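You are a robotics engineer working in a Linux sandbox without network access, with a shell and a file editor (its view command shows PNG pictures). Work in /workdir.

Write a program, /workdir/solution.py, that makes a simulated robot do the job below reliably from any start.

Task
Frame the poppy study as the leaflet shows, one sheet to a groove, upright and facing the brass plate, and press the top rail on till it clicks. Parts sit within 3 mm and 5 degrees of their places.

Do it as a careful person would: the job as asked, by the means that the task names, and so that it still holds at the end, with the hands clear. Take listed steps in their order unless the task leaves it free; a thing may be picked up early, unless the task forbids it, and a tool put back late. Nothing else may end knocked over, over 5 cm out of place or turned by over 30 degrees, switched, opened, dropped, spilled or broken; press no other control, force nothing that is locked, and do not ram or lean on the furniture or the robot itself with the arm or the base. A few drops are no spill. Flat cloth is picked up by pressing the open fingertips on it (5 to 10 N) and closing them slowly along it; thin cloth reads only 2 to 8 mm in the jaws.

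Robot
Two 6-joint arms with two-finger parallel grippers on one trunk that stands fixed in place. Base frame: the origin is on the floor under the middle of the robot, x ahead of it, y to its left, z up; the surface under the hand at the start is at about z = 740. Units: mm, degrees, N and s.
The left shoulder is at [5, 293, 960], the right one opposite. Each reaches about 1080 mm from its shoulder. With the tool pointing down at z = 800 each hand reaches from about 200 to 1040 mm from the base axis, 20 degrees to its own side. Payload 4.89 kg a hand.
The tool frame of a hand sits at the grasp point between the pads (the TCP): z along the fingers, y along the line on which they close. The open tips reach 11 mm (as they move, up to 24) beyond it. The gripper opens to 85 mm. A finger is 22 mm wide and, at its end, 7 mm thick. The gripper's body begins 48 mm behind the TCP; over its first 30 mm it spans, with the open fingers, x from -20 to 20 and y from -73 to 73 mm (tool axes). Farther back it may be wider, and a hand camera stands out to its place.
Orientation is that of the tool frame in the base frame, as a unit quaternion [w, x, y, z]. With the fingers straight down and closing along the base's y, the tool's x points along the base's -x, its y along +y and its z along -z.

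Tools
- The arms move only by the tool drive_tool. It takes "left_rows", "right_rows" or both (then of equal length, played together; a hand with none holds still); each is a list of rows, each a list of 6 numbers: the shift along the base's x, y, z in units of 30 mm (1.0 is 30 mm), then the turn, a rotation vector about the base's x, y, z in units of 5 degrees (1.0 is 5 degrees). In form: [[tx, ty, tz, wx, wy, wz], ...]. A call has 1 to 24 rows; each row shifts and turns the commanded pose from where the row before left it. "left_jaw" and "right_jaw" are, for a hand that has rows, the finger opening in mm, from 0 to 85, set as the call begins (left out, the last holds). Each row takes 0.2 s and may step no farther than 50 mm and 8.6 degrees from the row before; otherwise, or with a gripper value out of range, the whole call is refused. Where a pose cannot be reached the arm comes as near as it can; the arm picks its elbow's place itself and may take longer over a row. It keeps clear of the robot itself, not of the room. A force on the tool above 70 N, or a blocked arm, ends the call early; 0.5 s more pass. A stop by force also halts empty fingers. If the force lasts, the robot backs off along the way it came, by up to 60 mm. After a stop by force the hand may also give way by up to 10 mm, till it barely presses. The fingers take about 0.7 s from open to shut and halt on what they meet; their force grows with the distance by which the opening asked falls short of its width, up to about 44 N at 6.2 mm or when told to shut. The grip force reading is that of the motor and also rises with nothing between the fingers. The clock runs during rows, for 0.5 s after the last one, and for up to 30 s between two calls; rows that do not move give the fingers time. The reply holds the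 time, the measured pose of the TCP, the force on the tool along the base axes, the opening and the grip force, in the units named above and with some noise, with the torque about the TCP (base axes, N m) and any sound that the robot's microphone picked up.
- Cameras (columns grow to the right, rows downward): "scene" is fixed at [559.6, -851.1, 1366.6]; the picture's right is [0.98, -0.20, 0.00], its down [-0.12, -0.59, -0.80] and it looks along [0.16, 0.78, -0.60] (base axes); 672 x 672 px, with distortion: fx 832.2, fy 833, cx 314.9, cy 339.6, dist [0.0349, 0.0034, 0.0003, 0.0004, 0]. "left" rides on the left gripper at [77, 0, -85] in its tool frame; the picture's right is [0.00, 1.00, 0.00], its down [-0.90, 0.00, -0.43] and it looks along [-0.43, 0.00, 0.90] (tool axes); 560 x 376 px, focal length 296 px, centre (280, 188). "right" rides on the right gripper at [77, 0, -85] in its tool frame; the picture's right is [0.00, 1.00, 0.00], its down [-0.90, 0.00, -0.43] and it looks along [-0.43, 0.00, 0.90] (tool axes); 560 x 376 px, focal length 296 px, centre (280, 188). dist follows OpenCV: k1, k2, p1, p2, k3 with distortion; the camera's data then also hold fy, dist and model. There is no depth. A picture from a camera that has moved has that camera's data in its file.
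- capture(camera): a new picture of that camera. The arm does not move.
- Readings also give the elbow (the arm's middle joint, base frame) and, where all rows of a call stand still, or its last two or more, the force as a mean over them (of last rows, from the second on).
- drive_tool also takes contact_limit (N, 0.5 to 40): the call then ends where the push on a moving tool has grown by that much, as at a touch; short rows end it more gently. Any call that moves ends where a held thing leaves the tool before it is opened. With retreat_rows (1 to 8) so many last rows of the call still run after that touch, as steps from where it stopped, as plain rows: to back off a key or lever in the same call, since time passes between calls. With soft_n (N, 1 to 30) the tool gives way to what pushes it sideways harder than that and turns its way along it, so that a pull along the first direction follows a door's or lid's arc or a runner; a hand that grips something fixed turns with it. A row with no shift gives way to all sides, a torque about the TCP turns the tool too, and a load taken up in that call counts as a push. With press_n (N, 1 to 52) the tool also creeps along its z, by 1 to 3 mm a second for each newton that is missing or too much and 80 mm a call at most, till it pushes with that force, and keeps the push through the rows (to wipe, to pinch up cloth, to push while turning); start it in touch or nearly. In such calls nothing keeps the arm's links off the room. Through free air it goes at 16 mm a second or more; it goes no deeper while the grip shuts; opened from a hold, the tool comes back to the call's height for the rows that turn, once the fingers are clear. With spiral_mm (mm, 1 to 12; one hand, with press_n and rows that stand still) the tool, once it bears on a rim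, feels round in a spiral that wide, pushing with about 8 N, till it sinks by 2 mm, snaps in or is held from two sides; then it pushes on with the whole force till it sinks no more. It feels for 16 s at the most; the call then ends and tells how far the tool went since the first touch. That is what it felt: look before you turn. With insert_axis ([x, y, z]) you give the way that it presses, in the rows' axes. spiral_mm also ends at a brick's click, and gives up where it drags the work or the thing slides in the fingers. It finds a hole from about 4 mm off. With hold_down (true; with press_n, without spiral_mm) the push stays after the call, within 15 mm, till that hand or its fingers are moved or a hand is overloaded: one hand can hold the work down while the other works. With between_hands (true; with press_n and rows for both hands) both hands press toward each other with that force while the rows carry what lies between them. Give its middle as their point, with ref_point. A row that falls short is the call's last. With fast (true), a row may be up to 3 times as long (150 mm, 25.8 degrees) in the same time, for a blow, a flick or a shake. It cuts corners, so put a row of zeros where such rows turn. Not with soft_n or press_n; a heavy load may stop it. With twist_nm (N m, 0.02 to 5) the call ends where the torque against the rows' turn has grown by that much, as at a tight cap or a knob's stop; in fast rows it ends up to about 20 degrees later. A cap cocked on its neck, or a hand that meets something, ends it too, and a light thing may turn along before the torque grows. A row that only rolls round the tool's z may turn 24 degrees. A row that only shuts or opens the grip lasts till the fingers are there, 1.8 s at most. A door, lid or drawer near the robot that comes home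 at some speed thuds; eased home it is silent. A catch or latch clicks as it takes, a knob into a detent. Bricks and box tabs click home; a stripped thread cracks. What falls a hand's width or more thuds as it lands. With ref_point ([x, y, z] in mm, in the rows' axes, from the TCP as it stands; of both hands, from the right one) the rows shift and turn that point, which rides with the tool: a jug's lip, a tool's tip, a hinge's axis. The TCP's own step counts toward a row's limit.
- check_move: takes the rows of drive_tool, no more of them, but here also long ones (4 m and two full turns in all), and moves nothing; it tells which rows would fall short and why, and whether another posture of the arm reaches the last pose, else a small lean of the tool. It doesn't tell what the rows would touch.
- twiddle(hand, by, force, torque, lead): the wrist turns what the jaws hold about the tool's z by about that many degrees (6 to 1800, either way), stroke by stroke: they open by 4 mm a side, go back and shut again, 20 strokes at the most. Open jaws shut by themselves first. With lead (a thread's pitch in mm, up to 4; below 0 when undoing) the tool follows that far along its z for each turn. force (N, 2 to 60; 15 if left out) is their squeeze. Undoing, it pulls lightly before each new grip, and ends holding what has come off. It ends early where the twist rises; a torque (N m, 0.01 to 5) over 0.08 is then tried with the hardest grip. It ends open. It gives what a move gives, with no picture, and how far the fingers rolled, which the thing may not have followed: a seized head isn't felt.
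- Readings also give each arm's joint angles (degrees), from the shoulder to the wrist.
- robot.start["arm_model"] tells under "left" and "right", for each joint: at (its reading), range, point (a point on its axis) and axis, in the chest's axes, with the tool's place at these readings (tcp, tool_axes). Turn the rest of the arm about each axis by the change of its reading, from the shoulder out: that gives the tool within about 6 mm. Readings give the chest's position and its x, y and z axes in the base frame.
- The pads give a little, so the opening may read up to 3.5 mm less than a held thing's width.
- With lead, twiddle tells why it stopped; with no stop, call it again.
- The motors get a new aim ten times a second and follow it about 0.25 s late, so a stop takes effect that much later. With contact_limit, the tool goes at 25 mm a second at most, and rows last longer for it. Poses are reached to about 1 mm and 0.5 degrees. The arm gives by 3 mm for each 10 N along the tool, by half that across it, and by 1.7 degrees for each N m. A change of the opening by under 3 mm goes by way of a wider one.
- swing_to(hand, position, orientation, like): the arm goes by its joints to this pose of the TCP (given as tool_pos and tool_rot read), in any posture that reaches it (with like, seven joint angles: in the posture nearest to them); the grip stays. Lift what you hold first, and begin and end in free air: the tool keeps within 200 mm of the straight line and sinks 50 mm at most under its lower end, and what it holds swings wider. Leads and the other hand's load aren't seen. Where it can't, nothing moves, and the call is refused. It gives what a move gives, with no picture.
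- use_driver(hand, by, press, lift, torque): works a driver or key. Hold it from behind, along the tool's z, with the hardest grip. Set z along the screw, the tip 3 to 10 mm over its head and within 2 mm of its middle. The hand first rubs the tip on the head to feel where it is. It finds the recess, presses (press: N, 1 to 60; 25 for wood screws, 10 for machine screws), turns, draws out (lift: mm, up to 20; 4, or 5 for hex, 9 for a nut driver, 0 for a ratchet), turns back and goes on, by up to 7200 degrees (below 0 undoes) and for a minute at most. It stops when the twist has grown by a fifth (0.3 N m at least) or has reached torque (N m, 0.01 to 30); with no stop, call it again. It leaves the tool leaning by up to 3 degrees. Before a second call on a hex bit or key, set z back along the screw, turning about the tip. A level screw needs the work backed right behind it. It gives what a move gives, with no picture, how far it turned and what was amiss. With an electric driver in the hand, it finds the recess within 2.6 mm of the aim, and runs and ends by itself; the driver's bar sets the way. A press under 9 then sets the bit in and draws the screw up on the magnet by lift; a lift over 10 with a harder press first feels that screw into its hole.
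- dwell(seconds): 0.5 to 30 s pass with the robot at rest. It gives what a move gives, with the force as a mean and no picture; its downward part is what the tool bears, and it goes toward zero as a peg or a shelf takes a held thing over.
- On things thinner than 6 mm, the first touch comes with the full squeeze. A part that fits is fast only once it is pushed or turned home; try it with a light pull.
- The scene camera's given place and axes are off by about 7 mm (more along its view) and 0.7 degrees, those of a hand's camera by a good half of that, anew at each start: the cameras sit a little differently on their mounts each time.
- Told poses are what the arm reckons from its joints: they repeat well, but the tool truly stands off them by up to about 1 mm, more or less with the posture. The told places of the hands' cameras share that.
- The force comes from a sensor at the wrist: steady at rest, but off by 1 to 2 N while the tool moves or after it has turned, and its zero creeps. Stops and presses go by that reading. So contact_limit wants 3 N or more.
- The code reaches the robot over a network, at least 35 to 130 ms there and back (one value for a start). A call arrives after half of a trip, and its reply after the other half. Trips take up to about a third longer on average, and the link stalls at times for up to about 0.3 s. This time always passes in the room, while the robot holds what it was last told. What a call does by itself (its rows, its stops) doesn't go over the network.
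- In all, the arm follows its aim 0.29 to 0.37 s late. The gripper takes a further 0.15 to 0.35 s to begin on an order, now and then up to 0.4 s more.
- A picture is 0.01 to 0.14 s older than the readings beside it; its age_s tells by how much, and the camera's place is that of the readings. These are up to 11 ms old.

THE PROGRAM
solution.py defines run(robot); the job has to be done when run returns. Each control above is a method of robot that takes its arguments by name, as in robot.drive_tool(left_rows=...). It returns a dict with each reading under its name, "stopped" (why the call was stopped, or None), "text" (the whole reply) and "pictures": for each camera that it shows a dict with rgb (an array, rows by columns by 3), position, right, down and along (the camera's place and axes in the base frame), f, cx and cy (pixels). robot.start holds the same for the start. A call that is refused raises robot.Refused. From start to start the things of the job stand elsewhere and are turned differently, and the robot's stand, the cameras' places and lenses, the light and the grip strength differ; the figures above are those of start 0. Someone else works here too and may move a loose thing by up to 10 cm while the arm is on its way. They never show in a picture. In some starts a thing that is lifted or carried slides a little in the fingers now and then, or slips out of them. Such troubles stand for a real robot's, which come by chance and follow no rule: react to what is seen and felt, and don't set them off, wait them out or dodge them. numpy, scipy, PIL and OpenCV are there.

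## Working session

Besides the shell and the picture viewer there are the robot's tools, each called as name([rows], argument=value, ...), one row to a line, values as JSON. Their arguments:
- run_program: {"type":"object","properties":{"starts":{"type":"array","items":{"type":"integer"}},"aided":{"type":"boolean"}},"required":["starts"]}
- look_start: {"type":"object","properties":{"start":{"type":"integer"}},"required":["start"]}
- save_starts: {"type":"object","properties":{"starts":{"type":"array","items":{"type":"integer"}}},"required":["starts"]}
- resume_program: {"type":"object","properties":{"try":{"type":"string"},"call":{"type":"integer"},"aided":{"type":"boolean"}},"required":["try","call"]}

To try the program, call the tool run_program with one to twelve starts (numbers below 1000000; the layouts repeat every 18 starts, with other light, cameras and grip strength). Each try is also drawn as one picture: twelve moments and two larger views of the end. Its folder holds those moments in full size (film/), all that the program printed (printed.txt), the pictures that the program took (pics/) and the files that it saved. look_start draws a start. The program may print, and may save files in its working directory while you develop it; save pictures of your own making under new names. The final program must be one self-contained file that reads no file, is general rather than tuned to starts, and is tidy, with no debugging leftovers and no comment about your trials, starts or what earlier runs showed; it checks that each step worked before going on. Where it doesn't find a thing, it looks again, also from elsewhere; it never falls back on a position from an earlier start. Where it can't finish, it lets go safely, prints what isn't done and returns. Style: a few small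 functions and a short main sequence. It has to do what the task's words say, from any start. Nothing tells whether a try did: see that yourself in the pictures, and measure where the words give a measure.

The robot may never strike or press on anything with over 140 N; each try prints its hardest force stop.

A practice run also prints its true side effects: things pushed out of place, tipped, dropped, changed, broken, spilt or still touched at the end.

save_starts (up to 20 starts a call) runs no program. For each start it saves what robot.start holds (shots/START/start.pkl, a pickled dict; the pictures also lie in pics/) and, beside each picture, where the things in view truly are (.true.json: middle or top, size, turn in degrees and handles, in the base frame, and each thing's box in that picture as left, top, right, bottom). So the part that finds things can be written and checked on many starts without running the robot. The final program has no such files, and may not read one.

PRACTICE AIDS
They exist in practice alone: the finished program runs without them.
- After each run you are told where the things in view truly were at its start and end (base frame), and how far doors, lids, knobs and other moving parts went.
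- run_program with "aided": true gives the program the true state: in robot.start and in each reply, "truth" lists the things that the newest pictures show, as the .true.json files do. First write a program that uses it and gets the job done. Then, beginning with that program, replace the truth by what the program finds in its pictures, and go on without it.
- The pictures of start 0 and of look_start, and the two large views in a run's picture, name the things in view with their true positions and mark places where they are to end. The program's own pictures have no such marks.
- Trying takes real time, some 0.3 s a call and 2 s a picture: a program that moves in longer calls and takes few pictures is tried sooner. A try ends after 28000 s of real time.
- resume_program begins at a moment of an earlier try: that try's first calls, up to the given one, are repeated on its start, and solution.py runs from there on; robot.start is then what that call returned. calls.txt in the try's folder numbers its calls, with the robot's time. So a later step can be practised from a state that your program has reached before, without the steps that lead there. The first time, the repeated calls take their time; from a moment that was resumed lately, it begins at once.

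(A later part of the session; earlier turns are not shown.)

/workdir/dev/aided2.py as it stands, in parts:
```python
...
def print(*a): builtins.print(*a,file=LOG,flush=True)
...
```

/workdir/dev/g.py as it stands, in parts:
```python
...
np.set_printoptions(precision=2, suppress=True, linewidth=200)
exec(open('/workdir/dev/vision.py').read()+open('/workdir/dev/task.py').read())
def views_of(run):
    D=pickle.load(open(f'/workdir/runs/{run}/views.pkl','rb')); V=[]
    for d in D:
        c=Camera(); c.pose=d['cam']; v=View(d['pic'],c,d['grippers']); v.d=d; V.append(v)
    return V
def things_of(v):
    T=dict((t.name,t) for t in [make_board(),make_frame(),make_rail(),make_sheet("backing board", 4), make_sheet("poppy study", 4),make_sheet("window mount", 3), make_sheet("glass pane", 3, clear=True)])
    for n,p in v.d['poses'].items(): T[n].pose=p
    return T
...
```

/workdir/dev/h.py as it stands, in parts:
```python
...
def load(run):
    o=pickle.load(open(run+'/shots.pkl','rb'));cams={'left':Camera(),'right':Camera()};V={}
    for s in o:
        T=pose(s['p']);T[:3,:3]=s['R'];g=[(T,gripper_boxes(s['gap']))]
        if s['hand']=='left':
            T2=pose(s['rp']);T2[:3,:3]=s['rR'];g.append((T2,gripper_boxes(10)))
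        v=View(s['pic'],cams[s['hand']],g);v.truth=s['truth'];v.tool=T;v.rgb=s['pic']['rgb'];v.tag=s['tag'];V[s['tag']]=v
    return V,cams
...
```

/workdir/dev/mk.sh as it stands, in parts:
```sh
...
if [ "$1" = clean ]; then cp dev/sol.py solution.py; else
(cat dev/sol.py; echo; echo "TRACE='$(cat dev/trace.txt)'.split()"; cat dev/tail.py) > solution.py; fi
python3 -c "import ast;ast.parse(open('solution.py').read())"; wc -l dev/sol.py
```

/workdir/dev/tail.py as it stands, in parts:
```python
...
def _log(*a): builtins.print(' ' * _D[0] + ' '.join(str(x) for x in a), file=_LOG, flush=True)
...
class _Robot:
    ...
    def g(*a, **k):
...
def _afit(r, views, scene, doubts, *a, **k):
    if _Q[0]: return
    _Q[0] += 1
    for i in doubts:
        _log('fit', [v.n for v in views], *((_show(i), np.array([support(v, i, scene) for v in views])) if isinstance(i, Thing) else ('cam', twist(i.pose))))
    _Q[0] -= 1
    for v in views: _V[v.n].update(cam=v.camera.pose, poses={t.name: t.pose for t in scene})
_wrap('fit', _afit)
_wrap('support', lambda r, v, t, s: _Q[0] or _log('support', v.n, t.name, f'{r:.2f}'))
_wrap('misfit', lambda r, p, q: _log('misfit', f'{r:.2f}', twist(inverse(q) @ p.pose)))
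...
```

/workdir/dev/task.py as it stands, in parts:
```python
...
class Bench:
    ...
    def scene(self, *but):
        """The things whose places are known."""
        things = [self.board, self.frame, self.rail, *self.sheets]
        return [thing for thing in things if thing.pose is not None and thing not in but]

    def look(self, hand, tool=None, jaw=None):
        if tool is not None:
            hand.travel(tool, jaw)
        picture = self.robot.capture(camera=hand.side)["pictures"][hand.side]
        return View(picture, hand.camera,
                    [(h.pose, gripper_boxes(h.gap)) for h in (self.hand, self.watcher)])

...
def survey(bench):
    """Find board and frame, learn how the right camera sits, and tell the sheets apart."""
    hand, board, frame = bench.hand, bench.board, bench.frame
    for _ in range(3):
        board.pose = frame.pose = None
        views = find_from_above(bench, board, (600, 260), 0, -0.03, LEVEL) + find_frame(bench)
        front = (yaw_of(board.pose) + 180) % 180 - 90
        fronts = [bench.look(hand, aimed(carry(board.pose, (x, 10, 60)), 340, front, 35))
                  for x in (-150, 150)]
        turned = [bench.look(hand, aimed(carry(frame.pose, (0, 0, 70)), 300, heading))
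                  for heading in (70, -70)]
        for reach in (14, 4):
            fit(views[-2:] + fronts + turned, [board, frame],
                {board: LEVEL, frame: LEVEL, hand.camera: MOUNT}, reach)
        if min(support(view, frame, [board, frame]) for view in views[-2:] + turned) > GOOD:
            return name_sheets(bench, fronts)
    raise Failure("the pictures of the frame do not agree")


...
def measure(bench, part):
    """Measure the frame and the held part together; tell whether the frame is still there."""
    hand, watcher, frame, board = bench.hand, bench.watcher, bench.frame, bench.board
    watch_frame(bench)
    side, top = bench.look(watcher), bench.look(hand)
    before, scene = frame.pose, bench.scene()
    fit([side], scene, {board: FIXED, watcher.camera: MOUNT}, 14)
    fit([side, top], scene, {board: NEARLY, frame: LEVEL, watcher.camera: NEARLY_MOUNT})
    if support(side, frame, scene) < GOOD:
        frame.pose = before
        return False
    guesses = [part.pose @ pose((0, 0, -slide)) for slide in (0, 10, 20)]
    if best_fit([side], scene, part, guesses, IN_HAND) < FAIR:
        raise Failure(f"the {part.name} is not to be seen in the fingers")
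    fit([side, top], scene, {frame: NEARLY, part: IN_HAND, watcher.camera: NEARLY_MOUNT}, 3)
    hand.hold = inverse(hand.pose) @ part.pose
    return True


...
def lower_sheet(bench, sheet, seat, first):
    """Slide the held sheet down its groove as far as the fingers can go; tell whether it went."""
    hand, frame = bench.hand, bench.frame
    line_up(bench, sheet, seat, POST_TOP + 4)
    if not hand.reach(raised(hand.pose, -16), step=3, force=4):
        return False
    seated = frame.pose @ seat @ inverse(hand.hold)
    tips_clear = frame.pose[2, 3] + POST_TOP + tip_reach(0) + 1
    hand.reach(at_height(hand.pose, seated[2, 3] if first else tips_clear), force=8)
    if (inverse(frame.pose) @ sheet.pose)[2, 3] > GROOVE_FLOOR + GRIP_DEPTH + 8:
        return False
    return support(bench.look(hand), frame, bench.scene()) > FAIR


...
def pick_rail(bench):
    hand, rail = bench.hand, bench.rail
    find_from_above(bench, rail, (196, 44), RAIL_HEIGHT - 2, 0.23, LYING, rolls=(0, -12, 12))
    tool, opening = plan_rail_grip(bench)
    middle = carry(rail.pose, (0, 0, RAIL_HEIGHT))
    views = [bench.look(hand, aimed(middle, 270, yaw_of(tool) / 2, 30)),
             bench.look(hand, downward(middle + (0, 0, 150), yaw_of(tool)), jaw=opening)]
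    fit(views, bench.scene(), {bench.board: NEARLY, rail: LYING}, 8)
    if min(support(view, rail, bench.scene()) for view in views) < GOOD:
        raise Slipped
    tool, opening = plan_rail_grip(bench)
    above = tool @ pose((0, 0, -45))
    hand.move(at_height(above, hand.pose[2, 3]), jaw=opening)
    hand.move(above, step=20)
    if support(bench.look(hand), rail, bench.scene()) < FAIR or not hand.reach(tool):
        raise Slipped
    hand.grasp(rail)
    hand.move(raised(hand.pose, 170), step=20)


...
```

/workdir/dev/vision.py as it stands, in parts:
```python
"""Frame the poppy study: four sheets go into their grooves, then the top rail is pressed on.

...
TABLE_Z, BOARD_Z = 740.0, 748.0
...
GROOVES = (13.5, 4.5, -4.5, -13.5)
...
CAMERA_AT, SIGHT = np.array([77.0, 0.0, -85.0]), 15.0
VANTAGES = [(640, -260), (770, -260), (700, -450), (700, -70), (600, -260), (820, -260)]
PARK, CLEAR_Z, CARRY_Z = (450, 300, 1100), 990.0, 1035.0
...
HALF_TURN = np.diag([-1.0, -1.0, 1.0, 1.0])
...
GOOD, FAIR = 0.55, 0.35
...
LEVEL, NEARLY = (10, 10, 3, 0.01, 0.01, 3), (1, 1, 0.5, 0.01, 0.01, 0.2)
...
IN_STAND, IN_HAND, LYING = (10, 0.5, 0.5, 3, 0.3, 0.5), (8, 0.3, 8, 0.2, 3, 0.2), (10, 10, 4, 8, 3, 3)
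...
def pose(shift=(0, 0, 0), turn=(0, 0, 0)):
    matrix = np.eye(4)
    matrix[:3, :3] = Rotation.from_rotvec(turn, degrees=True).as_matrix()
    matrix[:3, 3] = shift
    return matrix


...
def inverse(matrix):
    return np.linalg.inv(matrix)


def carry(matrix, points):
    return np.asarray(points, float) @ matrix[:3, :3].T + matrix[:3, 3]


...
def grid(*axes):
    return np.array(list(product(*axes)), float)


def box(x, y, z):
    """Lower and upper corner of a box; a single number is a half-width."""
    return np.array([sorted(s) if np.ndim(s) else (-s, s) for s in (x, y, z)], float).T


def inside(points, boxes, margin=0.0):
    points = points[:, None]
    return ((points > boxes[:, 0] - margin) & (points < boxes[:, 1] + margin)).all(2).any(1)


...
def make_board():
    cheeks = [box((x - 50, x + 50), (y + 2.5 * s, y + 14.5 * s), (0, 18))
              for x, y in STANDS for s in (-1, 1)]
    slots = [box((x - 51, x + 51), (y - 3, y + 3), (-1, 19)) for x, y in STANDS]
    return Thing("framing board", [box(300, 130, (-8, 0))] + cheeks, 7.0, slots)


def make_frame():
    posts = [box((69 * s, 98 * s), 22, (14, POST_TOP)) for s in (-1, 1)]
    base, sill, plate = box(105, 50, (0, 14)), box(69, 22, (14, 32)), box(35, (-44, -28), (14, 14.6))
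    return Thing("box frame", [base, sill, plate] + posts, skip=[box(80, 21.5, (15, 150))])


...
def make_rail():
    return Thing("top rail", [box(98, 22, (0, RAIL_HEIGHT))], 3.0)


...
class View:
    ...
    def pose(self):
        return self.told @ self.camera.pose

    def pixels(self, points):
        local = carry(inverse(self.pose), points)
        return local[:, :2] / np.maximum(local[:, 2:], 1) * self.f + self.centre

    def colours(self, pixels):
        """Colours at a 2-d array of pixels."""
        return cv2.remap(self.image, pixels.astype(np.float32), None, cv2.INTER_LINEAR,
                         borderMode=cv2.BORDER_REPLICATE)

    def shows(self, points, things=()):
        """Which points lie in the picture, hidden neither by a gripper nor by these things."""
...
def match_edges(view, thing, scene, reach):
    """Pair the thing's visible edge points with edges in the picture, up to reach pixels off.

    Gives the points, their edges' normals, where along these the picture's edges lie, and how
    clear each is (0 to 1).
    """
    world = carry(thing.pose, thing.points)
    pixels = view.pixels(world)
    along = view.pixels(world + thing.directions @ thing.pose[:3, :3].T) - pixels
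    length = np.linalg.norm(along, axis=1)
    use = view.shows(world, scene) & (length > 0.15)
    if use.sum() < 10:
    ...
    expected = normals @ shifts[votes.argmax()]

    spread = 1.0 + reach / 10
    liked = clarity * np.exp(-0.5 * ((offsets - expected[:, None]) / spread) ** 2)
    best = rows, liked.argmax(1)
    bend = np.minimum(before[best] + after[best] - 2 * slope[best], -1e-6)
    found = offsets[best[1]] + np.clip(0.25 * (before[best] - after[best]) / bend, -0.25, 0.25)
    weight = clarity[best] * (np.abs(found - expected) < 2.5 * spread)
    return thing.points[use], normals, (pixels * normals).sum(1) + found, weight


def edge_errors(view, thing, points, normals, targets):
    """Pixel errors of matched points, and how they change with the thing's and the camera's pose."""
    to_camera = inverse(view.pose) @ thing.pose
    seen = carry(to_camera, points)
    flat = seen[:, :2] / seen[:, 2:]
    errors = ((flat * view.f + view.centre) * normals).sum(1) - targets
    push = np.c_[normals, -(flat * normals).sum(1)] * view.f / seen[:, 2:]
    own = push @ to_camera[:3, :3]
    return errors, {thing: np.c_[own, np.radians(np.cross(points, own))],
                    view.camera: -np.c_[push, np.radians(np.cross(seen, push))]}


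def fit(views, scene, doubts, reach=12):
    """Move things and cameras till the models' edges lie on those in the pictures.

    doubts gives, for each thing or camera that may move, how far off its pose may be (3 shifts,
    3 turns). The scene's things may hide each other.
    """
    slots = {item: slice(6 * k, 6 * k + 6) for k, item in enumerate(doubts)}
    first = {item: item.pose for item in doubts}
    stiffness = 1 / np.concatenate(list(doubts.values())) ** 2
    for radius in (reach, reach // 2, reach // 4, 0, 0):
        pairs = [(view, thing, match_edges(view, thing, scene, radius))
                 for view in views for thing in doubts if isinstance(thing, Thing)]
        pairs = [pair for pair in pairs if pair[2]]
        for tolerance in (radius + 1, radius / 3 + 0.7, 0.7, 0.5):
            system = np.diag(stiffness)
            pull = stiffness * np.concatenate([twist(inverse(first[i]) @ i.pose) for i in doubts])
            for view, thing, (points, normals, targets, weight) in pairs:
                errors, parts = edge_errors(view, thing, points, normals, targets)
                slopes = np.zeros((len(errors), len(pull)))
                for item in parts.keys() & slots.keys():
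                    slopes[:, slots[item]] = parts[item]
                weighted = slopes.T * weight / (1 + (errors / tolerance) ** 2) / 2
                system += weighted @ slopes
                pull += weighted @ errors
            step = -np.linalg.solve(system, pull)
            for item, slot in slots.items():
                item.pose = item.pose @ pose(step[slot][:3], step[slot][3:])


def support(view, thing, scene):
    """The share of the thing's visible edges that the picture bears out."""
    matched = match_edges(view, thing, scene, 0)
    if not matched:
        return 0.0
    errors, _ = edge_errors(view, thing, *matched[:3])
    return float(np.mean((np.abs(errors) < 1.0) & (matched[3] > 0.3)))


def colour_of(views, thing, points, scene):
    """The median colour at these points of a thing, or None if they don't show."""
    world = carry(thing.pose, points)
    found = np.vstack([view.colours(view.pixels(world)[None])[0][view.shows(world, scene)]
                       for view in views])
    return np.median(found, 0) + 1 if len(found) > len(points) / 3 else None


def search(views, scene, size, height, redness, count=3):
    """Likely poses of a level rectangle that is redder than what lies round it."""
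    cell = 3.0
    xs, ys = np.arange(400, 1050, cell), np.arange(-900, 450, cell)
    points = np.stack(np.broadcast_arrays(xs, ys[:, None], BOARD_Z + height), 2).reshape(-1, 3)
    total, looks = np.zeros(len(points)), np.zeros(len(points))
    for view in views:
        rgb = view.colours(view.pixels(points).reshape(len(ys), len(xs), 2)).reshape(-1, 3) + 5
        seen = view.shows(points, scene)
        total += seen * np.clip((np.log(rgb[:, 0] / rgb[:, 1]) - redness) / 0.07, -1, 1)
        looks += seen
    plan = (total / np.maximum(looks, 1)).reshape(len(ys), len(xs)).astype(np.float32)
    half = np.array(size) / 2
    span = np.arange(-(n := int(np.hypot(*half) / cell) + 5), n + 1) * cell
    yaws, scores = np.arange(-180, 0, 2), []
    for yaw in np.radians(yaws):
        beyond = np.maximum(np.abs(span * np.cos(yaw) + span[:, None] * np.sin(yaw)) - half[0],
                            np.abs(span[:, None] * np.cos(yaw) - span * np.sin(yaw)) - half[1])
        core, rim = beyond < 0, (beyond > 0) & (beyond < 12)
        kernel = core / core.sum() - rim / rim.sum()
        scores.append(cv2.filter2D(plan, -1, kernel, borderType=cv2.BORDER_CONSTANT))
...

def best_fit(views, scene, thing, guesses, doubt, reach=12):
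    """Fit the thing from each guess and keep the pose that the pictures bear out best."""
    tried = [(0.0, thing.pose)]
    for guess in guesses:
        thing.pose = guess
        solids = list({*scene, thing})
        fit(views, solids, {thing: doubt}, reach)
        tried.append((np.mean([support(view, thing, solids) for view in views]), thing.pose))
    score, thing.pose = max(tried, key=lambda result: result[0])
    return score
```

View /workdir/v/a.png

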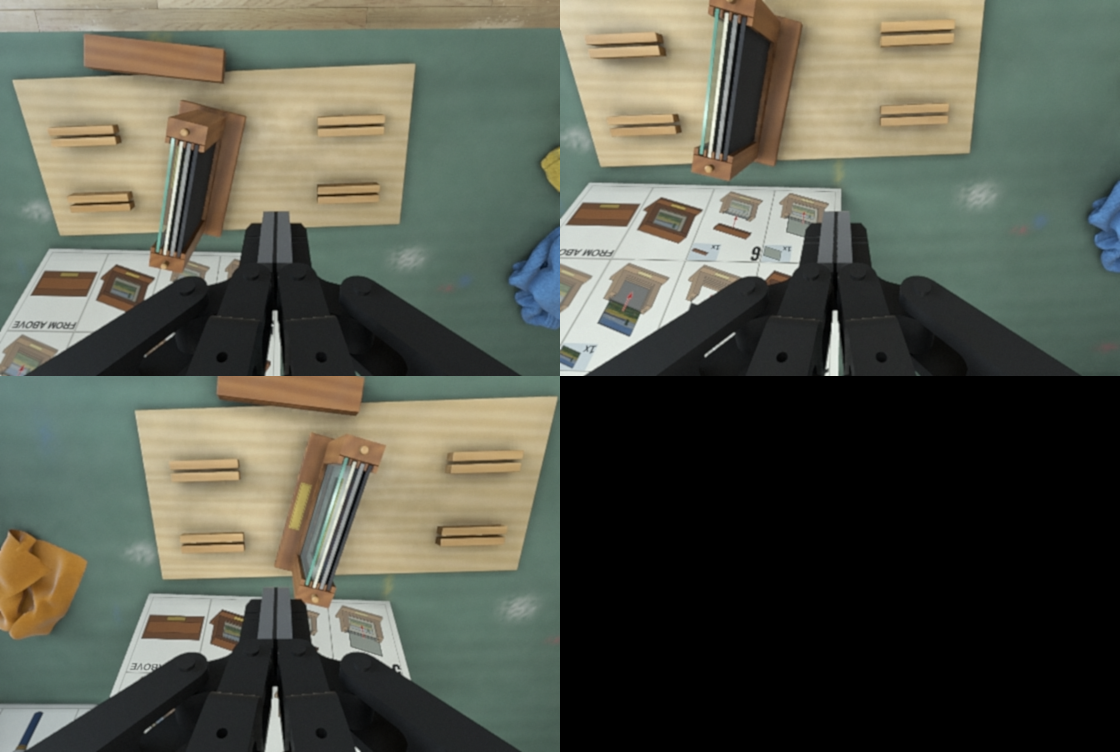

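```bash
cd /workdir && python3 - <<'EOF'
import re
s=open('dev/vision.py').read()
old=s[s.index('def support(view, thing, scene):'):s.index('def colour_of')]
new='''def support(views, thing, scene):
    """The share of the thing's visible edges that the pictures bear out."""
    borne, visible = 0, 0
    for view in views:
        if matched := match_edges(view, thing, scene, 0):
            errors, _ = edge_errors(view, thing, *matched[:3])
            borne += np.sum((np.abs(errors) < 1.0) & (matched[3] > 0.3))
            visible += len(errors)
    return borne / max(visible, len(thing.points) / 8 * len(views))


'''
s=s.replace(old,new)
s=s.replace('''        tried.append((np.mean([support(view, thing, solids) for view in views]), thing.pose))''','''        tried.append((support(views, thing, solids), thing.pose))''')
s=s.replace('''    plan = (total / np.maximum(looks, 1)).reshape(len(ys), len(xs)).astype(np.float32)
''','''    for thing in scene:
        total[inside(carry(inverse(thing.pose), points), thing.boxes, 4)] = -len(views)
    plan = (total / np.maximum(looks, 1)).clip(-1, 1).reshape(len(ys), len(xs)).astype(np.float32)
''')
s=s.replace("VANTAGES = [(640, -260), (770, -260), (700, -450), (700, -70), (600, -260), (820, -260)]","VANTAGES = [(600, -260), (730, -260), (650, -450), (650, -70), (820, -260), (540, -260)]")
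open('dev/vision.py','w').write(s)
t=open('dev/task.py').read()
t=t.replace("min(support(view, frame, [board, frame]) for view in views[-2:] + turned) > GOOD","min(support([view], frame, [board, frame]) for view in views[-2:] + turned) > GOOD")
t=t.replace("support(side, frame, scene)","support([side], frame, scene)")
t=t.replace("support(bench.look(hand), ","support([bench.look(hand)], ")
t=t.replace("min(support(view, rail, bench.scene()) for view in views) < GOOD","min(support([view], rail, bench.scene()) for view in views) < GOOD")
open('dev/task.py','w').write(t)
d=open('dev/tail.py').read()
d=d.replace("np.array([support(v, i, scene) for v in views])","np.array([support([v], i, scene) for v in views])").replace("_log('support', v.n, t.name","_log('support', [x.n for x in v], t.name")
open('dev/tail.py','w').write(d)
EOF
cat > dev/t2.py <<'EOF'
exec(open('/workdir/dev/g.py').read())
import glob,os
for r in sorted(glob.glob('/workdir/runs/009*')+glob.glob('/workdir/runs/010*')):
    V=views_of(os.path.basename(r))
    # frame front/back margin
    k=max(i for i in range(len(V)) if i<10 and 'box frame' in V[i].d['poses'])
    T=things_of(V[8]); fr=T['box frame']; b=T['framing board']; p=fr.pose
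    for v in V[:8]: v.camera.pose=V[8].camera.pose if V[8].d['hand']=='right' else v.camera.pose
    out=[]
    for vs in (V[2:4],V[2:8]):
        a=support(vs,fr,[b,fr]); fr.pose=p@HALF_TURN; c=support(vs,fr,[b,fr]); fr.pose=p
        pts=grid(np.linspace(-30,30,13),(-40,-36,-32),(15,))
        c1=colour_of(vs,fr,pts,[b,fr]); c2=colour_of(vs,fr,pts*(1,-1,1),[b,fr])
        out.append(f'{a:.2f} {c:.2f} {c1} {c2}')
    print(os.path.basename(r),*out)
EOF
python3 dev/t2.py
```

```text
009_start18 0.93 0.82 [180.78 159.8   93.45] [121.41  89.2   68.  ] 0.92 0.83 [185.02 164.01  93.8 ] [134.54  97.15  69.13]
009_start19 0.96 0.86 [149.3  133.02  77.27] [103.24  74.68  55.04] 0.94 0.84 [146.39 130.14  73.29] [104.37  74.63  55.04]
009_start20 0.89 0.80 [191.44 166.85  99.21] [146.97 106.26  82.04] 0.92 0.83 [184.43 160.66  95.49] [143.42 102.2   80.07]
009_start22 0.91 0.81 [140.14 123.13  69.7 ] [94.74 68.26 49.54] 0.91 0.81 [137.74 120.77  67.58] [97.93 69.52 49.82]
009_start23 0.84 0.69 [190.57 180.87 113.76] [146.14 119.56  99.32] 0.88 0.79 [182.24 173.31 103.49] [133.2  105.59  84.43]
009_start24 0.92 0.82 [194.47 173.84 103.6 ] [132.74  98.36  75.95] 0.94 0.84 [190.15 169.68  98.41] [134.79  99.2   75.46]
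010_start21 0.94 0.84 [186.26 163.97  92.94] [132.45  96.    69.63] 0.94 0.85 [179.73 157.94  87.6 ] [134.51  95.47  68.85]
010_start25 0.92 0.84 [173.7  158.16  96.18] [129.88  96.15  74.51] 0.95 0.86 [188.06 171.96 101.38] [135.02 101.18  75.64]
010_start26 0.97 0.88 [196.66 174.59 103.52] [135.24 100.05  75.88] 0.96 0.87 [188.63 167.03  95.89] [139.58  99.27  72.76]
010_start27 0.91 0.80 [185.46 158.41  90.25] [139.81  99.37  73.15] 0.92 0.80 [191.05 162.43  92.43] [145.91 102.13  74.23]
010_start28 0.96 0.85 [191.27 169.79 101.42] [136.3  100.73  76.1 ] 0.93 0.85 [184.02 162.71  94.54] [137.65 100.24  74.64]
010_start29 0.92 0.78 [144.87 129.1   77.38] [111.08  83.03  66.98] 0.90 0.80 [136.63 121.43  72.38] [105.24  76.95  60.65]
010_start30 0.92 0.85 [212.94 185.14 110.32] [164.69 117.03  86.44] 0.92 0.83 [210.43 182.   102.76] [160.   113.24  84.68]
010_start31 0.93 0.83 [189.98 167.44 103.02] [135.38  98.5   76.58] 0.95 0.86 [186.81 164.02  97.1 ] [137.87  97.19  79.01]
010_start32 0.97 0.87 [213.42 193.42 115.2 ] [148.24 111.28  83.65] 0.96 0.86 [210.77 190.56 111.32] [154.69 114.28  83.74]
010_start33 0.91 0.83 [177.29 157.7   95.45] [133.48  97.28  75.18] 0.93 0.84 [184.71 164.17  97.13] [139.19  99.76  76.84]
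010_start34 0.92 0.82 [169.21 151.34  88.46] [114.11  83.75  62.09] 0.92 0.83 [169.36 150.72  86.18] [119.09  87.46  64.61]
010_start35 0.78 0.70 [190.46 173.75 104.02] [141.   110.25  85.45] 0.85 0.78 [189.77 173.5  101.61] [140.27 105.79  81.1 ]
```

```bash
cd /workdir && cat > dev/t3.py <<'EOF'
exec(open('/workdir/dev/g.py').read())
import glob,os,time
def search2(views, scene, size, height, count=3):
    """Likely poses of a level rectangle, by its outline in a plan view at this height."""
    cell = 3.0
    xs, ys = np.arange(400, 1050, cell), np.arange(-950, 450, cell)
    points = np.stack(np.broadcast_arrays(xs, ys[:, None], BOARD_Z + height), 2)
    edges, looks = 0, 0
    for view in views:
        rgb = view.colours(view.pixels(points.reshape(-1, 3)).reshape(len(ys), -1, 2))
        dy, dx = np.gradient(np.log(rgb + 20), axis=(0, 1))
        seen = view.shows(points.reshape(-1, 3), scene).reshape(len(ys), -1)
        strength = (dx ** 2 + dy ** 2).sum(2)
        edges += seen * ((dx + 1j * dy) ** 2).sum(2) / (strength + 0.05 ** 2)
        looks += seen
    edges /= np.maximum(looks, 1)
    half = np.array(size) / 2
    span = np.arange(-(n := int(np.hypot(*half) / cell) + 3), n + 1) * cell
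    yaws, scores = np.arange(-180, 0, 2), []
    for turn in np.exp(-1j * np.radians(yaws)):
        local = (span + 1j * span[:, None]) * turn
        ends, sides = np.abs(local.real) - half[0], np.abs(local.imag) - half[1]
        ends, sides = (np.abs(ends) < 4) & (sides < 0), (np.abs(sides) < 4) & (ends < 0)
        kernel = ends / ends.sum() - sides / sides.sum()
        scores.append(cv2.filter2D((edges * turn ** 2).real, -1, kernel, borderType=cv2.BORDER_CONSTANT))
    best, best_yaw = np.max(scores, 0), yaws[np.argmax(scores, 0)]
    guesses = []
    for _ in range(count):
        row, column = np.unravel_index(best.argmax(), best.shape)
        guesses.append((xs[column], ys[row], best_yaw[row, column], best[row,column]))
        cv2.circle(best, (int(column), int(row)), 6, -2, -1)
    return np.array(guesses)
if __name__=='__main__':
  for r in sorted(glob.glob('/workdir/runs/009*')+glob.glob('/workdir/runs/010*')):
    V=views_of(os.path.basename(r)); print(os.path.basename(r))
    tr=V[3].d['truth']
    def rep(name,g,tr):
        c=np.array(tr[name][0][:2]); d=np.linalg.norm(g[:,:2]-c,axis=1)
        print('  ',name,d.round(),g[:,3],end='')
    for v in V[:4]: v.camera.pose=np.eye(4)
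    t=time.time()
    rep('framing board',search2(V[0:2],[],(600,260),0),V[8].d['truth']); rep('box frame',search2(V[2:4],[],(210,100),14),tr)
    ks=[i for i,v in enumerate(V) if v.d['hand']=='right' and abs(v.told[2,3]-V[0].told[2,3])<5 and i>10]
    if ks:
        vs=V[ks[0]:ks[0]+2]; T=things_of(vs[1]); rep('top rail',search2(vs,[T['box frame']],(196,44),17),vs[1].d['truth'])
    print(' ',round(time.time()-t,1))
EOF
python3 dev/t3.py; python3 -c "
import pickle;s=pickle.load(open('shots/0/start.pkl','rb'))
for j in s['arm_model']['right']['joints'] if 'joints' in s['arm_model']['right'] else s['arm_model']['right']: print(j)"
```

```text
009_start18
   framing board [ 3. 48. 78.] [1.28 1.   0.82]   box frame [227. 249.   3.] [1.06 0.89 0.85]   top rail [  1. 196. 195.] [1.17 0.99 0.91]  1.9
009_start19
   framing board [ 4. 35. 59.] [1.33 0.92 0.86]   box frame [249.   6. 274.] [0.86 0.81 0.81]   top rail [  3. 206.  15.] [1.46 0.85 0.85]  1.8
009_start20
   framing board [ 7. 54. 66.] [1.18 0.94 0.73]   box frame [  4. 205. 215.] [0.91 0.84 0.82]   top rail [  1. 137. 211.] [1.21 0.93 0.86]  1.9
009_start22
   framing board [ 7. 56. 75.] [1.5  1.07 0.78]   box frame [214. 254. 102.] [0.86 0.85 0.83]   top rail [  2. 194. 199.] [1.18 1.   0.9 ]  1.8
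009_start23
   framing board [ 2. 59. 67.] [1.29 1.05 0.7 ]   box frame [171. 145. 142.] [1.02 0.98 0.96]   top rail [  1. 365. 354.] [1.28 1.01 0.98]  1.8
009_start24
   framing board [ 6. 56. 47.] [1.05 0.83 0.64]   box frame [249.   4. 259.] [0.91 0.84 0.84]   top rail [  2. 454. 430.] [1.2  0.94 0.92]  1.8
010_start21
   framing board [ 6. 51. 81.] [1.39 1.12 0.83]   box frame [  5. 225. 216.] [0.99 0.95 0.91]  1.3
010_start25
   framing board [ 6. 56. 32.] [1.22 0.97 0.75]   box frame [  3.  33. 219.] [1.04 0.9  0.81]   top rail [  1. 341. 261.] [1.18 0.84 0.84]  1.9
010_start26
   framing board [ 7. 50. 80.] [0.99 0.86 0.6 ]   box frame [221. 205. 251.] [0.97 0.87 0.86]   top rail [  1. 210. 278.] [1.24 0.96 0.82]  2.0
010_start27
   framing board [ 7. 65. 64.] [1.27 1.13 0.85]   box frame [  4.  39. 217.] [0.93 0.84 0.82]   top rail [251. 226.   1.] [1.14 1.11 1.09]  1.9
010_start28
   framing board [ 6. 62. 49.] [1.39 0.95 0.85]   box frame [  6. 226. 190.] [0.91 0.9  0.88]   top rail [  2. 435. 181.] [1.07 1.   0.84]  1.9
010_start29
   framing board [  4.  59. 281.] [1.   0.87 0.63]   box frame [  3. 193. 230.] [1.   0.95 0.88]   top rail [  4. 536. 519.] [1.36 1.13 1.  ]  1.8
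010_start30
   framing board [11. 64. 43.] [1.03 0.79 0.67]   box frame [ 12. 227. 232.] [0.84 0.81 0.77]   top rail [  1. 301. 201.] [1.38 0.89 0.88]  1.8
010_start31
   framing board [ 5. 54. 81.] [0.95 0.83 0.61]   box frame [229. 257.   3.] [0.92 0.9  0.89]   top rail [  1. 324. 370.] [1.16 0.88 0.85]  1.8
010_start32
   framing board [ 3. 51. 75.] [1.41 1.1  0.8 ]   box frame [217. 253. 221.] [0.93 0.9  0.9 ]   top rail [  0. 210. 174.] [1.09 0.9  0.89]  1.8
010_start33
   framing board [ 4. 48. 66.] [1.3  0.92 0.78]   box frame [209.   2. 219.] [0.85 0.85 0.84]   top rail [  1. 234. 273.] [1.16 0.91 0.84]  1.8
010_start34
   framing board [ 7. 60. 12.] [1.22 0.89 0.7 ]   box frame [212.  27. 246.] [0.97 0.88 0.86]   top rail [  1. 197. 196.] [1.21 0.99 0.95]  1.8
010_start35
   framing board [ 4. 55. 82.] [1.21 0.92 0.68]   box frame [151. 241. 149.] [0.98 0.97 0.96]   top rail [  2. 237. 276.] [1.43 1.06 1.06]  1.8
at
range
point
axis
slides
tcp
tool_axes
```

```bash
cd /workdir && python3 - <<'EOF'
s=open('dev/vision.py').read()
old=s[s.index('def search('):s.index('def best_fit')]
new='''def plan_view(views, scene, points, redness):
    """At a level grid of points: whether it is redder than this (-1 to 1), and its edges.

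    An edge is a complex number whose angle is twice that of the edge's normal.
    """
    red, edges, looks = 0, 0, 0
    flat, shape = points.reshape(-1, 3), points.shape[:2]
    for view in views:
        rgb = np.log(view.colours(view.pixels(flat).reshape(*shape, 2)) + 5)
        dy, dx = np.gradient(rgb, axis=(0, 1))
        seen = view.shows(flat, scene).reshape(shape)
        red += seen * np.clip((rgb[..., 0] - rgb[..., 1] - redness) / 0.07, -1, 1)
        edges += seen * ((dx + 1j * dy) ** 2).sum(2) / ((dx ** 2 + dy ** 2).sum(2) + 0.003)
        looks += seen
    red, edges = red / np.maximum(looks, 1), edges / np.maximum(looks, 1)
    for thing in scene:
        red[inside(carry(inverse(thing.pose), flat), thing.boxes, 4).reshape(shape)] = -1
    return red, edges


def search(views, scene, size, height, redness, count=4):
    """Likely poses of a level rectangle: by its outline and, if it is red, by its colour."""
    def contrast(image, plus, minus):
        kernel = plus / plus.sum() - minus / minus.sum()
        return cv2.filter2D(image, -1, kernel, borderType=cv2.BORDER_CONSTANT)

    cell = 3.0
    xs, ys = np.arange(400, 1050, cell), np.arange(-950, 450, cell)
    points = np.stack(np.broadcast_arrays(xs, ys[:, None], BOARD_Z + height), 2)
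    red, edges = plan_view(views, scene, points, redness or 0)
    span = np.arange(-(n := int(np.hypot(*size) / 2 / cell) + 5), n + 1) * cell
    yaws, scores = np.arange(-180, 0, 2), []
    for turn in np.exp(-1j * np.radians(yaws)):
        local = (span + 1j * span[:, None]) * turn
        end, side = np.abs(local.real) - size[0] / 2, np.abs(local.imag) - size[1] / 2
        beyond = np.maximum(end, side)
        outline = np.abs(beyond) < 4
        scores.append(contrast((edges * turn ** 2).real, outline & (end > side), outline & (side > end)))
        if redness is not None:
            scores[-1] += contrast(red, beyond < 0, (beyond > 0) & (beyond < 12))
    best, best_yaw = np.max(scores, 0), yaws[np.argmax(scores, 0)]
    guesses = []
    for _ in range(count):
        row, column = np.unravel_index(best.argmax(), best.shape)
        guesses.append(pose(points[row, column] - (0, 0, height), (0, 0, best_yaw[row, column])))
        cv2.circle(best, (int(column), int(row)), 8, -9, -1)
    return guesses


'''
s=s.replace(old,new)
open('dev/vision.py','w').write(s)
EOF
cat > dev/t3.py <<'EOF'
exec(open('/workdir/dev/g.py').read())
import glob,os,time
def one(r):
    V=views_of(os.path.basename(r)); out=os.path.basename(r)
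    tr=V[8].d['truth']
    def rep(th,vs,scene,size,h,red,tr,doubt,rolls=(0,)):
        g=search(vs,[s for s in scene if s.name!='framing board'],size,h,red)
        c=np.array(tr[th.name][0][:2]); d=[int(np.linalg.norm(x[:2,3]-c)) for x in g]
        sc=[best_fit(vs,scene,th,[x@pose(turn=(0,0,y))@pose(turn=(r,0,0)) for y in (0,180) for r in rolls],doubt) for x in g]
        return f'  {th.name[-5:]} {d} {np.array(sc)}'
    for v in V[:4]: v.camera.pose=np.eye(4)
    t=time.time(); T=things_of(V[8])
    out+=rep(make_board(),V[0:2],[],(600,260),0,-0.03,tr,LEVEL)+rep(make_frame(),V[2:4],[T['framing board']],(210,100),14,0.23,V[3].d['truth'],LEVEL)
    ks=[i for i,v in enumerate(V) if v.d['hand']=='right' and abs(v.told[2,3]-V[0].told[2,3])<5 and i>10]
    if ks:
        vs=V[ks[0]:ks[0]+2]; T=things_of(vs[1]); fr=T['box frame']
        fr.boxes=np.vstack([fr.boxes,[box(75,15,(27,137))]])
        out+=rep(make_rail(),vs,[fr,T['framing board']],(196,44),17,0.23,vs[1].d['truth'],LYING,(0,-12,12))
    return out+f' {time.time()-t:.0f}s'
from multiprocessing import Pool
cv2.setNumThreads(1)
with Pool(4) as p:
    for o in p.map(one,sorted(glob.glob('/workdir/runs/009*')+glob.glob('/workdir/runs/010*'))): print(o)
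EOF
nproc; OMP_NUM_THREADS=1 python3 dev/t3.py; python3 -c "
import pickle;s=pickle.load(open('shots/0/start.pkl','rb'))
m=s['arm_model']['right'];print(m['range'],m['point'],m['axis'],m['tcp'],m['at'])"
```

```text
2
009_start18  board [3, 28, 26, 55] [0.83 0.57 0.38 0.51]  frame [2, 37, 230, 29] [0.94 0.61 0.44 0.6 ]   rail [1, 27, 24, 552] [0.99 0.72 0.77 0.51] 10s
009_start19  board [4, 28, 32, 25] [0.75 0.75 0.29 0.49]  frame [6, 526, 24, 168] [0.94 0.26 0.63 0.36]   rail [1, 28, 26, 55] [1.   0.79 0.78 0.7 ] 9s
009_start20  board [6, 39, 33, 66] [0.81 0.58 0.54 0.48]  frame [5, 29, 28, 257] [0.88 0.6  0.54 0.25]   rail [1, 24, 24, 49] [0.96 0.67 0.71 0.59] 11s
009_start22  board [7, 20, 34, 53] [0.77 0.53 0.51 0.46]  frame [5, 38, 19, 117] [0.91 0.59 0.57 0.37]   rail [2, 29, 25, 347] [0.93 0.67 0.65 0.59] 10s
009_start23  board [2, 27, 27, 54] [0.78 0.55 0.54 0.47]  frame [474, 4, 226, 251] [0.32 0.87 0.43 0.41]   rail [1, 28, 679, 23] [0.86 0.65 0.38 0.57] 10s
009_start24  board [9, 24, 36, 57] [0.78 0.54 0.57 0.46]  frame [5, 20, 46, 189] [0.93 0.63 0.62 0.37]   rail [1, 24, 24, 52] [0.99 0.81 0.65 0.71] 9s
010_start21  board [5, 32, 31, 58] [0.85 0.62 0.61 0.5 ]  frame [5, 22, 35, 309] [0.94 0.63 0.66 0.36] 6s
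010_start25  board [5, 23, 31, 29] [0.83 0.58 0.59 0.38]  frame [3, 26, 28, 30] [0.92 0.61 0.56 0.57]   rail [1, 25, 26, 50] [0.97 0.74 0.97 0.7 ] 10s
010_start26  board [7, 27, 33, 57] [0.85 0.58 0.58 0.5 ]  frame [6, 26, 28, 52] [0.97 0.7  0.69 0.51]   rail [1, 24, 24, 49] [0.99 0.77 0.7  0.66] 10s
010_start27  board [7, 29, 20, 31] [0.78 0.44 0.5  0.52]  frame [4, 23, 34, 206] [0.88 0.53 0.58 0.28]   rail [1, 25, 23, 223] [1.   0.75 0.74 0.55] 9s
010_start28  board [5, 24, 28, 54] [0.79 0.58 0.54 0.46]  frame [6, 29, 28, 56] [0.95 0.65 0.65 0.55]   rail [2, 439, 25, 29] [0.97 0.5  0.78 0.77] 10s
010_start29  board [5, 20, 23, 28] [0.76 0.3  0.77 0.51]  frame [3, 30, 30, 75] [0.92 0.61 0.67 0.43]   rail [2, 542, 25, 29] [0.96 0.48 0.72 0.72] 10s
010_start30  board [11, 43, 20, 33] [0.79 0.45 0.79 0.56]  frame [11, 38, 21, 518] [0.89 0.58 0.56 0.42]   rail [1, 24, 25, 50] [0.98 0.78 0.81 0.73] 10s
010_start31  board [5, 32, 22, 59] [0.84 0.57 0.58 0.49]  frame [2, 25, 38, 169] [0.92 0.64 0.65 0.54]   rail [1, 25, 25, 349] [0.99 0.75 0.77 0.66] 9s
010_start32  board [3, 24, 36, 63] [0.86 0.62 0.6  0.5 ]  frame [6, 526, 18, 48] [0.97 0.36 0.68 0.68]   rail [0, 25, 28, 534] [0.98 0.76 0.72 0.41] 10s
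010_start33  board [3, 25, 29, 49] [0.87 0.6  0.6  0.63]  frame [2, 24, 33, 35] [0.91 0.54 0.59 0.51]   rail [1, 24, 27, 485] [0.96 0.76 0.76 0.45] 9s
010_start34  board [6, 30, 21, 48] [0.85 0.56 0.85 0.56]  frame [8, 19, 35, 214] [0.91 0.92 0.62 0.34]   rail [1, 26, 28, 542] [0.98 0.69 0.78 0.54] 6s
010_start35  board [4, 31, 23, 23] [0.76 0.49 0.53 0.54]  frame [5, 30, 28, 55] [0.75 0.52 0.55 0.43]   rail [1, 413, 25, 23] [0.92 0.4  0.66 0.65] 4s
[[-170.0, 170.0], [-95.0, 112.0], [0.0, 0.0], [2.0, 164.0], [-66.0, 273.0], [-170.0, 170.0], [-175.0, 175.0]] [[60.0, -420.0, 0.0], [97.0, -287.0, 0.0], [97.0, -287.0, 0.0], [55.9, -411.6, 425.0], [425.2, -514.3, 343.0], [459.2, -391.9, 343.0], [555.6, -418.7, 243.0]] [[0.0, 0.0, 1.0], [0.2679, 0.9634, 0.0], [0.0, 0.0, 0.0], [0.2679, 0.9634, 0.0], [-0.2679, -0.9634, 0.0], [-0.9634, 0.2679, -0.0001], [0.0001, 0.0001, -1.0]] [555.6, -418.7, 101.0] [-15.54, -0.84, 0.0, 102.9, 102.07, 89.99, -15.55]
```

```bash
cd /workdir && python3 - <<'EOF'
s=open('dev/vision.py').read()
s=s.replace('''    Gives the points, their edges' normals,''','''    Gives which points, their edges' normals,''')
s=s.replace("    return thing.points[use], normals,","    return use, normals,")
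s=s.replace('''def edge_errors(view, thing, points, normals, targets):
    """Pixel errors of matched points, and how they change with the thing's and the camera's pose."""
    to_camera = inverse(view.pose) @ thing.pose
''','''def edge_errors(view, thing, use, normals, targets):
    """Pixel errors of matched points, and how they change with the thing's and the camera's pose."""
    points, to_camera = thing.points[use], inverse(view.pose) @ thing.pose
''')
s=s.replace('''(points, normals, targets, weight) in pairs:
                errors, parts = edge_errors(view, thing, points, normals, targets)''','''(use, normals, targets, weight) in pairs:
                errors, parts = edge_errors(view, thing, use, normals, targets)''')
old=s[s.index('def support('):s.index('def colour_of')]
new='''def support(views, thing, scene):
    """The share of the thing's visible edges that the pictures bear out.

    The two directions with the most edges count alike, so that a thing shifted along its length
    scores badly.
    """
    borne, visible = np.zeros(3), np.zeros(3)
    for view in views:
        if matched := match_edges(view, thing, scene, 0):
            use, normals, targets, weight = matched
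            errors, _ = edge_errors(view, thing, use, normals, targets)
            borne += ((np.abs(errors) < 1.0) & (weight > 0.3)) @ thing.directions[use]
            visible += thing.directions[use].sum(0)
    return np.prod((borne / np.maximum(visible, 12))[visible.argsort()[1:]]) ** 0.5


'''
s=s.replace(old,new)
open('dev/vision.py','w').write(s)
EOF
cat > dev/t4.py <<'EOF'
exec(open('/workdir/dev/g.py').read())
import glob,os,re,collections
# support of the true fit and of wrong (shifted, refitted) ones, for every logged use
def one(r):
    V=views_of(os.path.basename(r)); R=[]
    for l in open(r+'/log.txt'):
        m=re.match(r'\s*(fit|best_fit) \[([\d, ]+)\] (?:\d+ ([\d.]+) )?(framing board|box frame|top rail|backing board|poppy study|window mount|glass pane) mid\[(.*?)\] yaw (\S+) tilt\[(.*?)\]',l)
        if not m or (m[3] and float(m[3])<.55): continue
        ids=[int(x) for x in m[2].split(',')]; name=m[4]
        if ids[0]<8 and m[1]=='best_fit': continue
        T=things_of(V[ids[-1]]); t=T[name]
        tl=[float(x) for x in m[7].split()]
        P=pose(turn=(0,0,float(m[6])))@pose(turn=(*tl,0)); P[:3,3]=np.array([float(x) for x in m[5].split()])-P[:3,2]*t.boxes[:,1,2].max()/2
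        t.pose=P; sc=[x for x in T.values() if x.pose is not None]
        n=sum(T[k].pose is None for k in ('backing board','poppy study','window mount','glass pane')) if ids[0]>8 else 0
        for g in GROOVES[:min(n,3)]: T['box frame'].boxes=np.vstack([T['box frame'].boxes,[box(75,(g-2,g+2),(27,137))]])
        for i in ids:
            t.pose=P; a=support([V[i]],t,sc); b=0
            if name in('box frame','top rail') and i%2==0:
                b=best_fit([V[i]],sc,t,[P@pose((35,0,0)),P@pose((0,35,0))],LEVEL)
                if np.linalg.norm(t.pose[:3,3]-P[:3,3])<8: b=0
            R.append((name,m[1],len(ids),V[i].d['hand'],a,b,os.path.basename(r),i))
    return R
from multiprocessing import Pool
cv2.setNumThreads(1)
G=collections.defaultdict(list)
with Pool(2) as p:
    for R in p.map(one,sorted(glob.glob('/workdir/runs/009*')+glob.glob('/workdir/runs/010*'))):
        for x in R: G[x[:4]].append(x[4:])
for k,v in sorted(G.items()):
    a=np.array([x[:2] for x in v]); print(k,len(v),'true',np.percentile(a[:,0],[0,5,50]),'wrong',np.percentile(a[:,1],[90,100]),min(v)[2:])
EOF
OMP_NUM_THREADS=1 python3 dev/t4.py
```

```text
('backing board', 'best_fit', 1, 'left') 38 true [0.25 0.87 0.97] wrong [0. 0.] ('010_start33', 10)
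('backing board', 'best_fit', 2, 'right') 38 true [0.26 0.29 0.98] wrong [0. 0.] ('010_start29', 9)
('backing board', 'fit', 2, 'left') 38 true [0.9  0.9  0.97] wrong [0. 0.] ('010_start28', 12)
('backing board', 'fit', 2, 'right') 38 true [0.   0.   0.57] wrong [0. 0.] ('009_start18', 13)
('box frame', 'fit', 2, 'left') 403 true [0.67 0.8  0.94] wrong [0.64 0.73] ('010_start33', 10)
('box frame', 'fit', 2, 'right') 403 true [0.   0.   0.92] wrong [0.61 0.83] ('009_start19', 44)
('box frame', 'fit', 6, 'right') 216 true [0.76 0.8  0.93] wrong [0.65 0.71] ('010_start35', 7)
('framing board', 'fit', 1, 'left') 194 true [0.   0.29 0.94] wrong [0. 0.] ('009_start23', 21)
('framing board', 'fit', 2, 'left') 194 true [0.   0.29 0.95] wrong [0. 0.] ('009_start23', 21)
('framing board', 'fit', 2, 'right') 376 true [0.  0.  0.8] wrong [0. 0.] ('009_start18', 15)
('framing board', 'fit', 6, 'right') 216 true [0.59 0.67 0.78] wrong [0. 0.] ('010_start30', 6)
('glass pane', 'best_fit', 1, 'left') 40 true [0.72 0.76 0.91] wrong [0. 0.] ('010_start28', 31)
('glass pane', 'best_fit', 2, 'right') 34 true [0.61 0.66 0.79] wrong [0. 0.] ('010_start31', 34)
('glass pane', 'fit', 2, 'left') 40 true [0.66 0.8  0.93] wrong [0. 0.] ('010_start28', 31)
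('glass pane', 'fit', 2, 'right') 40 true [0.   0.   0.41] wrong [0. 0.] ('009_start18', 42)
('poppy study', 'best_fit', 1, 'left') 42 true [0.82 0.84 0.94] wrong [0. 0.] ('010_start28', 17)
('poppy study', 'best_fit', 2, 'right') 36 true [0.29 0.41 0.99] wrong [0. 0.] ('009_start20', 16)
('poppy study', 'fit', 2, 'left') 42 true [0.81 0.88 0.94] wrong [0. 0.] ('010_start28', 17)
('poppy study', 'fit', 2, 'right') 42 true [0.   0.15 0.59] wrong [0. 0.] ('009_start23', 22)
('top rail', 'best_fit', 1, 'left') 37 true [0.69 0.72 0.84] wrong [0.   0.61] ('010_start33', 49)
('top rail', 'best_fit', 2, 'right') 38 true [0.   0.43 0.98] wrong [0.36 0.58] ('010_start28', 37)
('top rail', 'fit', 2, 'left') 53 true [0.49 0.73 0.86] wrong [0.  0.7] ('010_start34', 45)
('top rail', 'fit', 2, 'right') 87 true [0.   0.   0.88] wrong [0.33 0.53] ('009_start19', 44)
('window mount', 'best_fit', 1, 'left') 36 true [0.86 0.87 0.94] wrong [0. 0.] ('010_start29', 34)
('window mount', 'best_fit', 2, 'right') 38 true [0.63 0.83 0.97] wrong [0. 0.] ('010_start31', 25)
('window mount', 'fit', 2, 'left') 36 true [0.86 0.89 0.95] wrong [0. 0.] ('010_start29', 34)
('window mount', 'fit', 2, 'right') 36 true [0.   0.23 0.41] wrong [0. 0.] ('009_start23', 37)
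```

```bash
cd /workdir && python3 - <<'EOF'
s=open('dev/vision.py').read()
old=s[s.index('def support('):s.index('def colour_of')]
new='''def support(views, thing, scene):
    """The share of the thing's visible edges that the pictures bear out."""
    borne, visible = 0, 0
    for view in views:
        if matched := match_edges(view, thing, scene, 0):
            errors, _ = edge_errors(view, thing, *matched[:3])
            borne += np.sum((np.abs(errors) < 1.0) & (matched[3] > 0.3))
            visible += len(errors)
    return borne / max(visible, 40)


'''
s=s.replace(old,new)
s=s.replace('''    Gives which points, their edges' normals,''','''    Gives the points, their edges' normals,''')
s=s.replace("    return use, normals,","    return thing.points[use], normals,")
s=s.replace('''def edge_errors(view, thing, use, normals, targets):''','''def edge_errors(view, thing, points, normals, targets):''')
s=s.replace('''    points, to_camera = thing.points[use], inverse(view.pose) @ thing.pose
''','''    to_camera = inverse(view.pose) @ thing.pose
''')
s=s.replace('''(use, normals, targets, weight) in pairs:
                errors, parts = edge_errors(view, thing, use, normals, targets)''','''(points, normals, targets, weight) in pairs:
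                errors, parts = edge_errors(view, thing, points, normals, targets)''')
open('dev/vision.py','w').write(s)
import re,glob,collections,numpy as np
G=collections.defaultdict(list)
for r in glob.glob('runs/009*')+glob.glob('runs/010*'):
    L=open(r+'/log.txt').read().split('\n'); side={}
    for l in L:
        m=re.match(r'\s*view (\d+) (\w+)',l)
        if m: side[m[1]]=m[2]
        m=re.match(r'\s*support (\d+) (.*) ([\d.]+)$',l)
        if m: G[('support',m[2],side[m[1]],int(m[1])>7)].append(float(m[3]))
        m=re.match(r'\s*best_fit \[(.*?)\] (\d+) ([\d.]+) (.*?) mid',l)
        if m: G[('best',m[4],len(m[1].split()),m[2])].append(float(m[3]))
for k,v in sorted(G.items(),key=str): print(k,len(v),np.sort(v)[:5],np.median(v))
EOF
```

```text
('best', 'backing board', 1, '3') 38 [0.87 0.88 0.91 0.93 0.94] 0.97
('best', 'backing board', 2, '9') 19 [0.82 0.9  0.91 0.94 0.97] 0.99
('best', 'box frame', 2, '4') 1 [0.28] 0.28
('best', 'box frame', 2, '6') 19 [0.28 0.78 0.88 0.88 0.89] 0.92
('best', 'framing board', 2, '6') 18 [0.75 0.76 0.77 0.77 0.78] 0.8
('best', 'glass pane', 1, '3') 40 [0.71 0.76 0.8  0.84 0.84] 0.92
('best', 'glass pane', 2, '9') 17 [0.71 0.73 0.73 0.74 0.76] 0.81
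('best', 'poppy study', 1, '3') 42 [0.82 0.86 0.88 0.89 0.89] 0.945
('best', 'poppy study', 2, '9') 19 [0.42 0.96 0.98 0.99 0.99] 0.99
('best', 'sheet', 2, '9') 72 [0.59 0.66 0.68 0.73 0.73] 0.96
('best', 'top rail', 1, '3') 38 [0.53 0.71 0.74 0.76 0.77] 0.86
('best', 'top rail', 2, '18') 26 [0.46 0.48 0.49 0.49 0.49] 0.97
('best', 'window mount', 1, '3') 36 [0.86 0.87 0.88 0.89 0.89] 0.945
('best', 'window mount', 2, '9') 19 [0.76 0.91 0.92 0.92 0.94] 0.96
('support', 'box frame', 'left', True) 194 [0.77 0.78 0.8  0.81 0.81] 0.94
('support', 'box frame', 'right', False) 70 [0.77 0.79 0.8  0.81 0.85] 0.94
('support', 'box frame', 'right', True) 71 [0.61 0.69 0.73 0.74 0.76] 0.91
('support', 'top rail', 'right', True) 51 [0.03 0.57 0.58 0.61 0.73] 0.95
```

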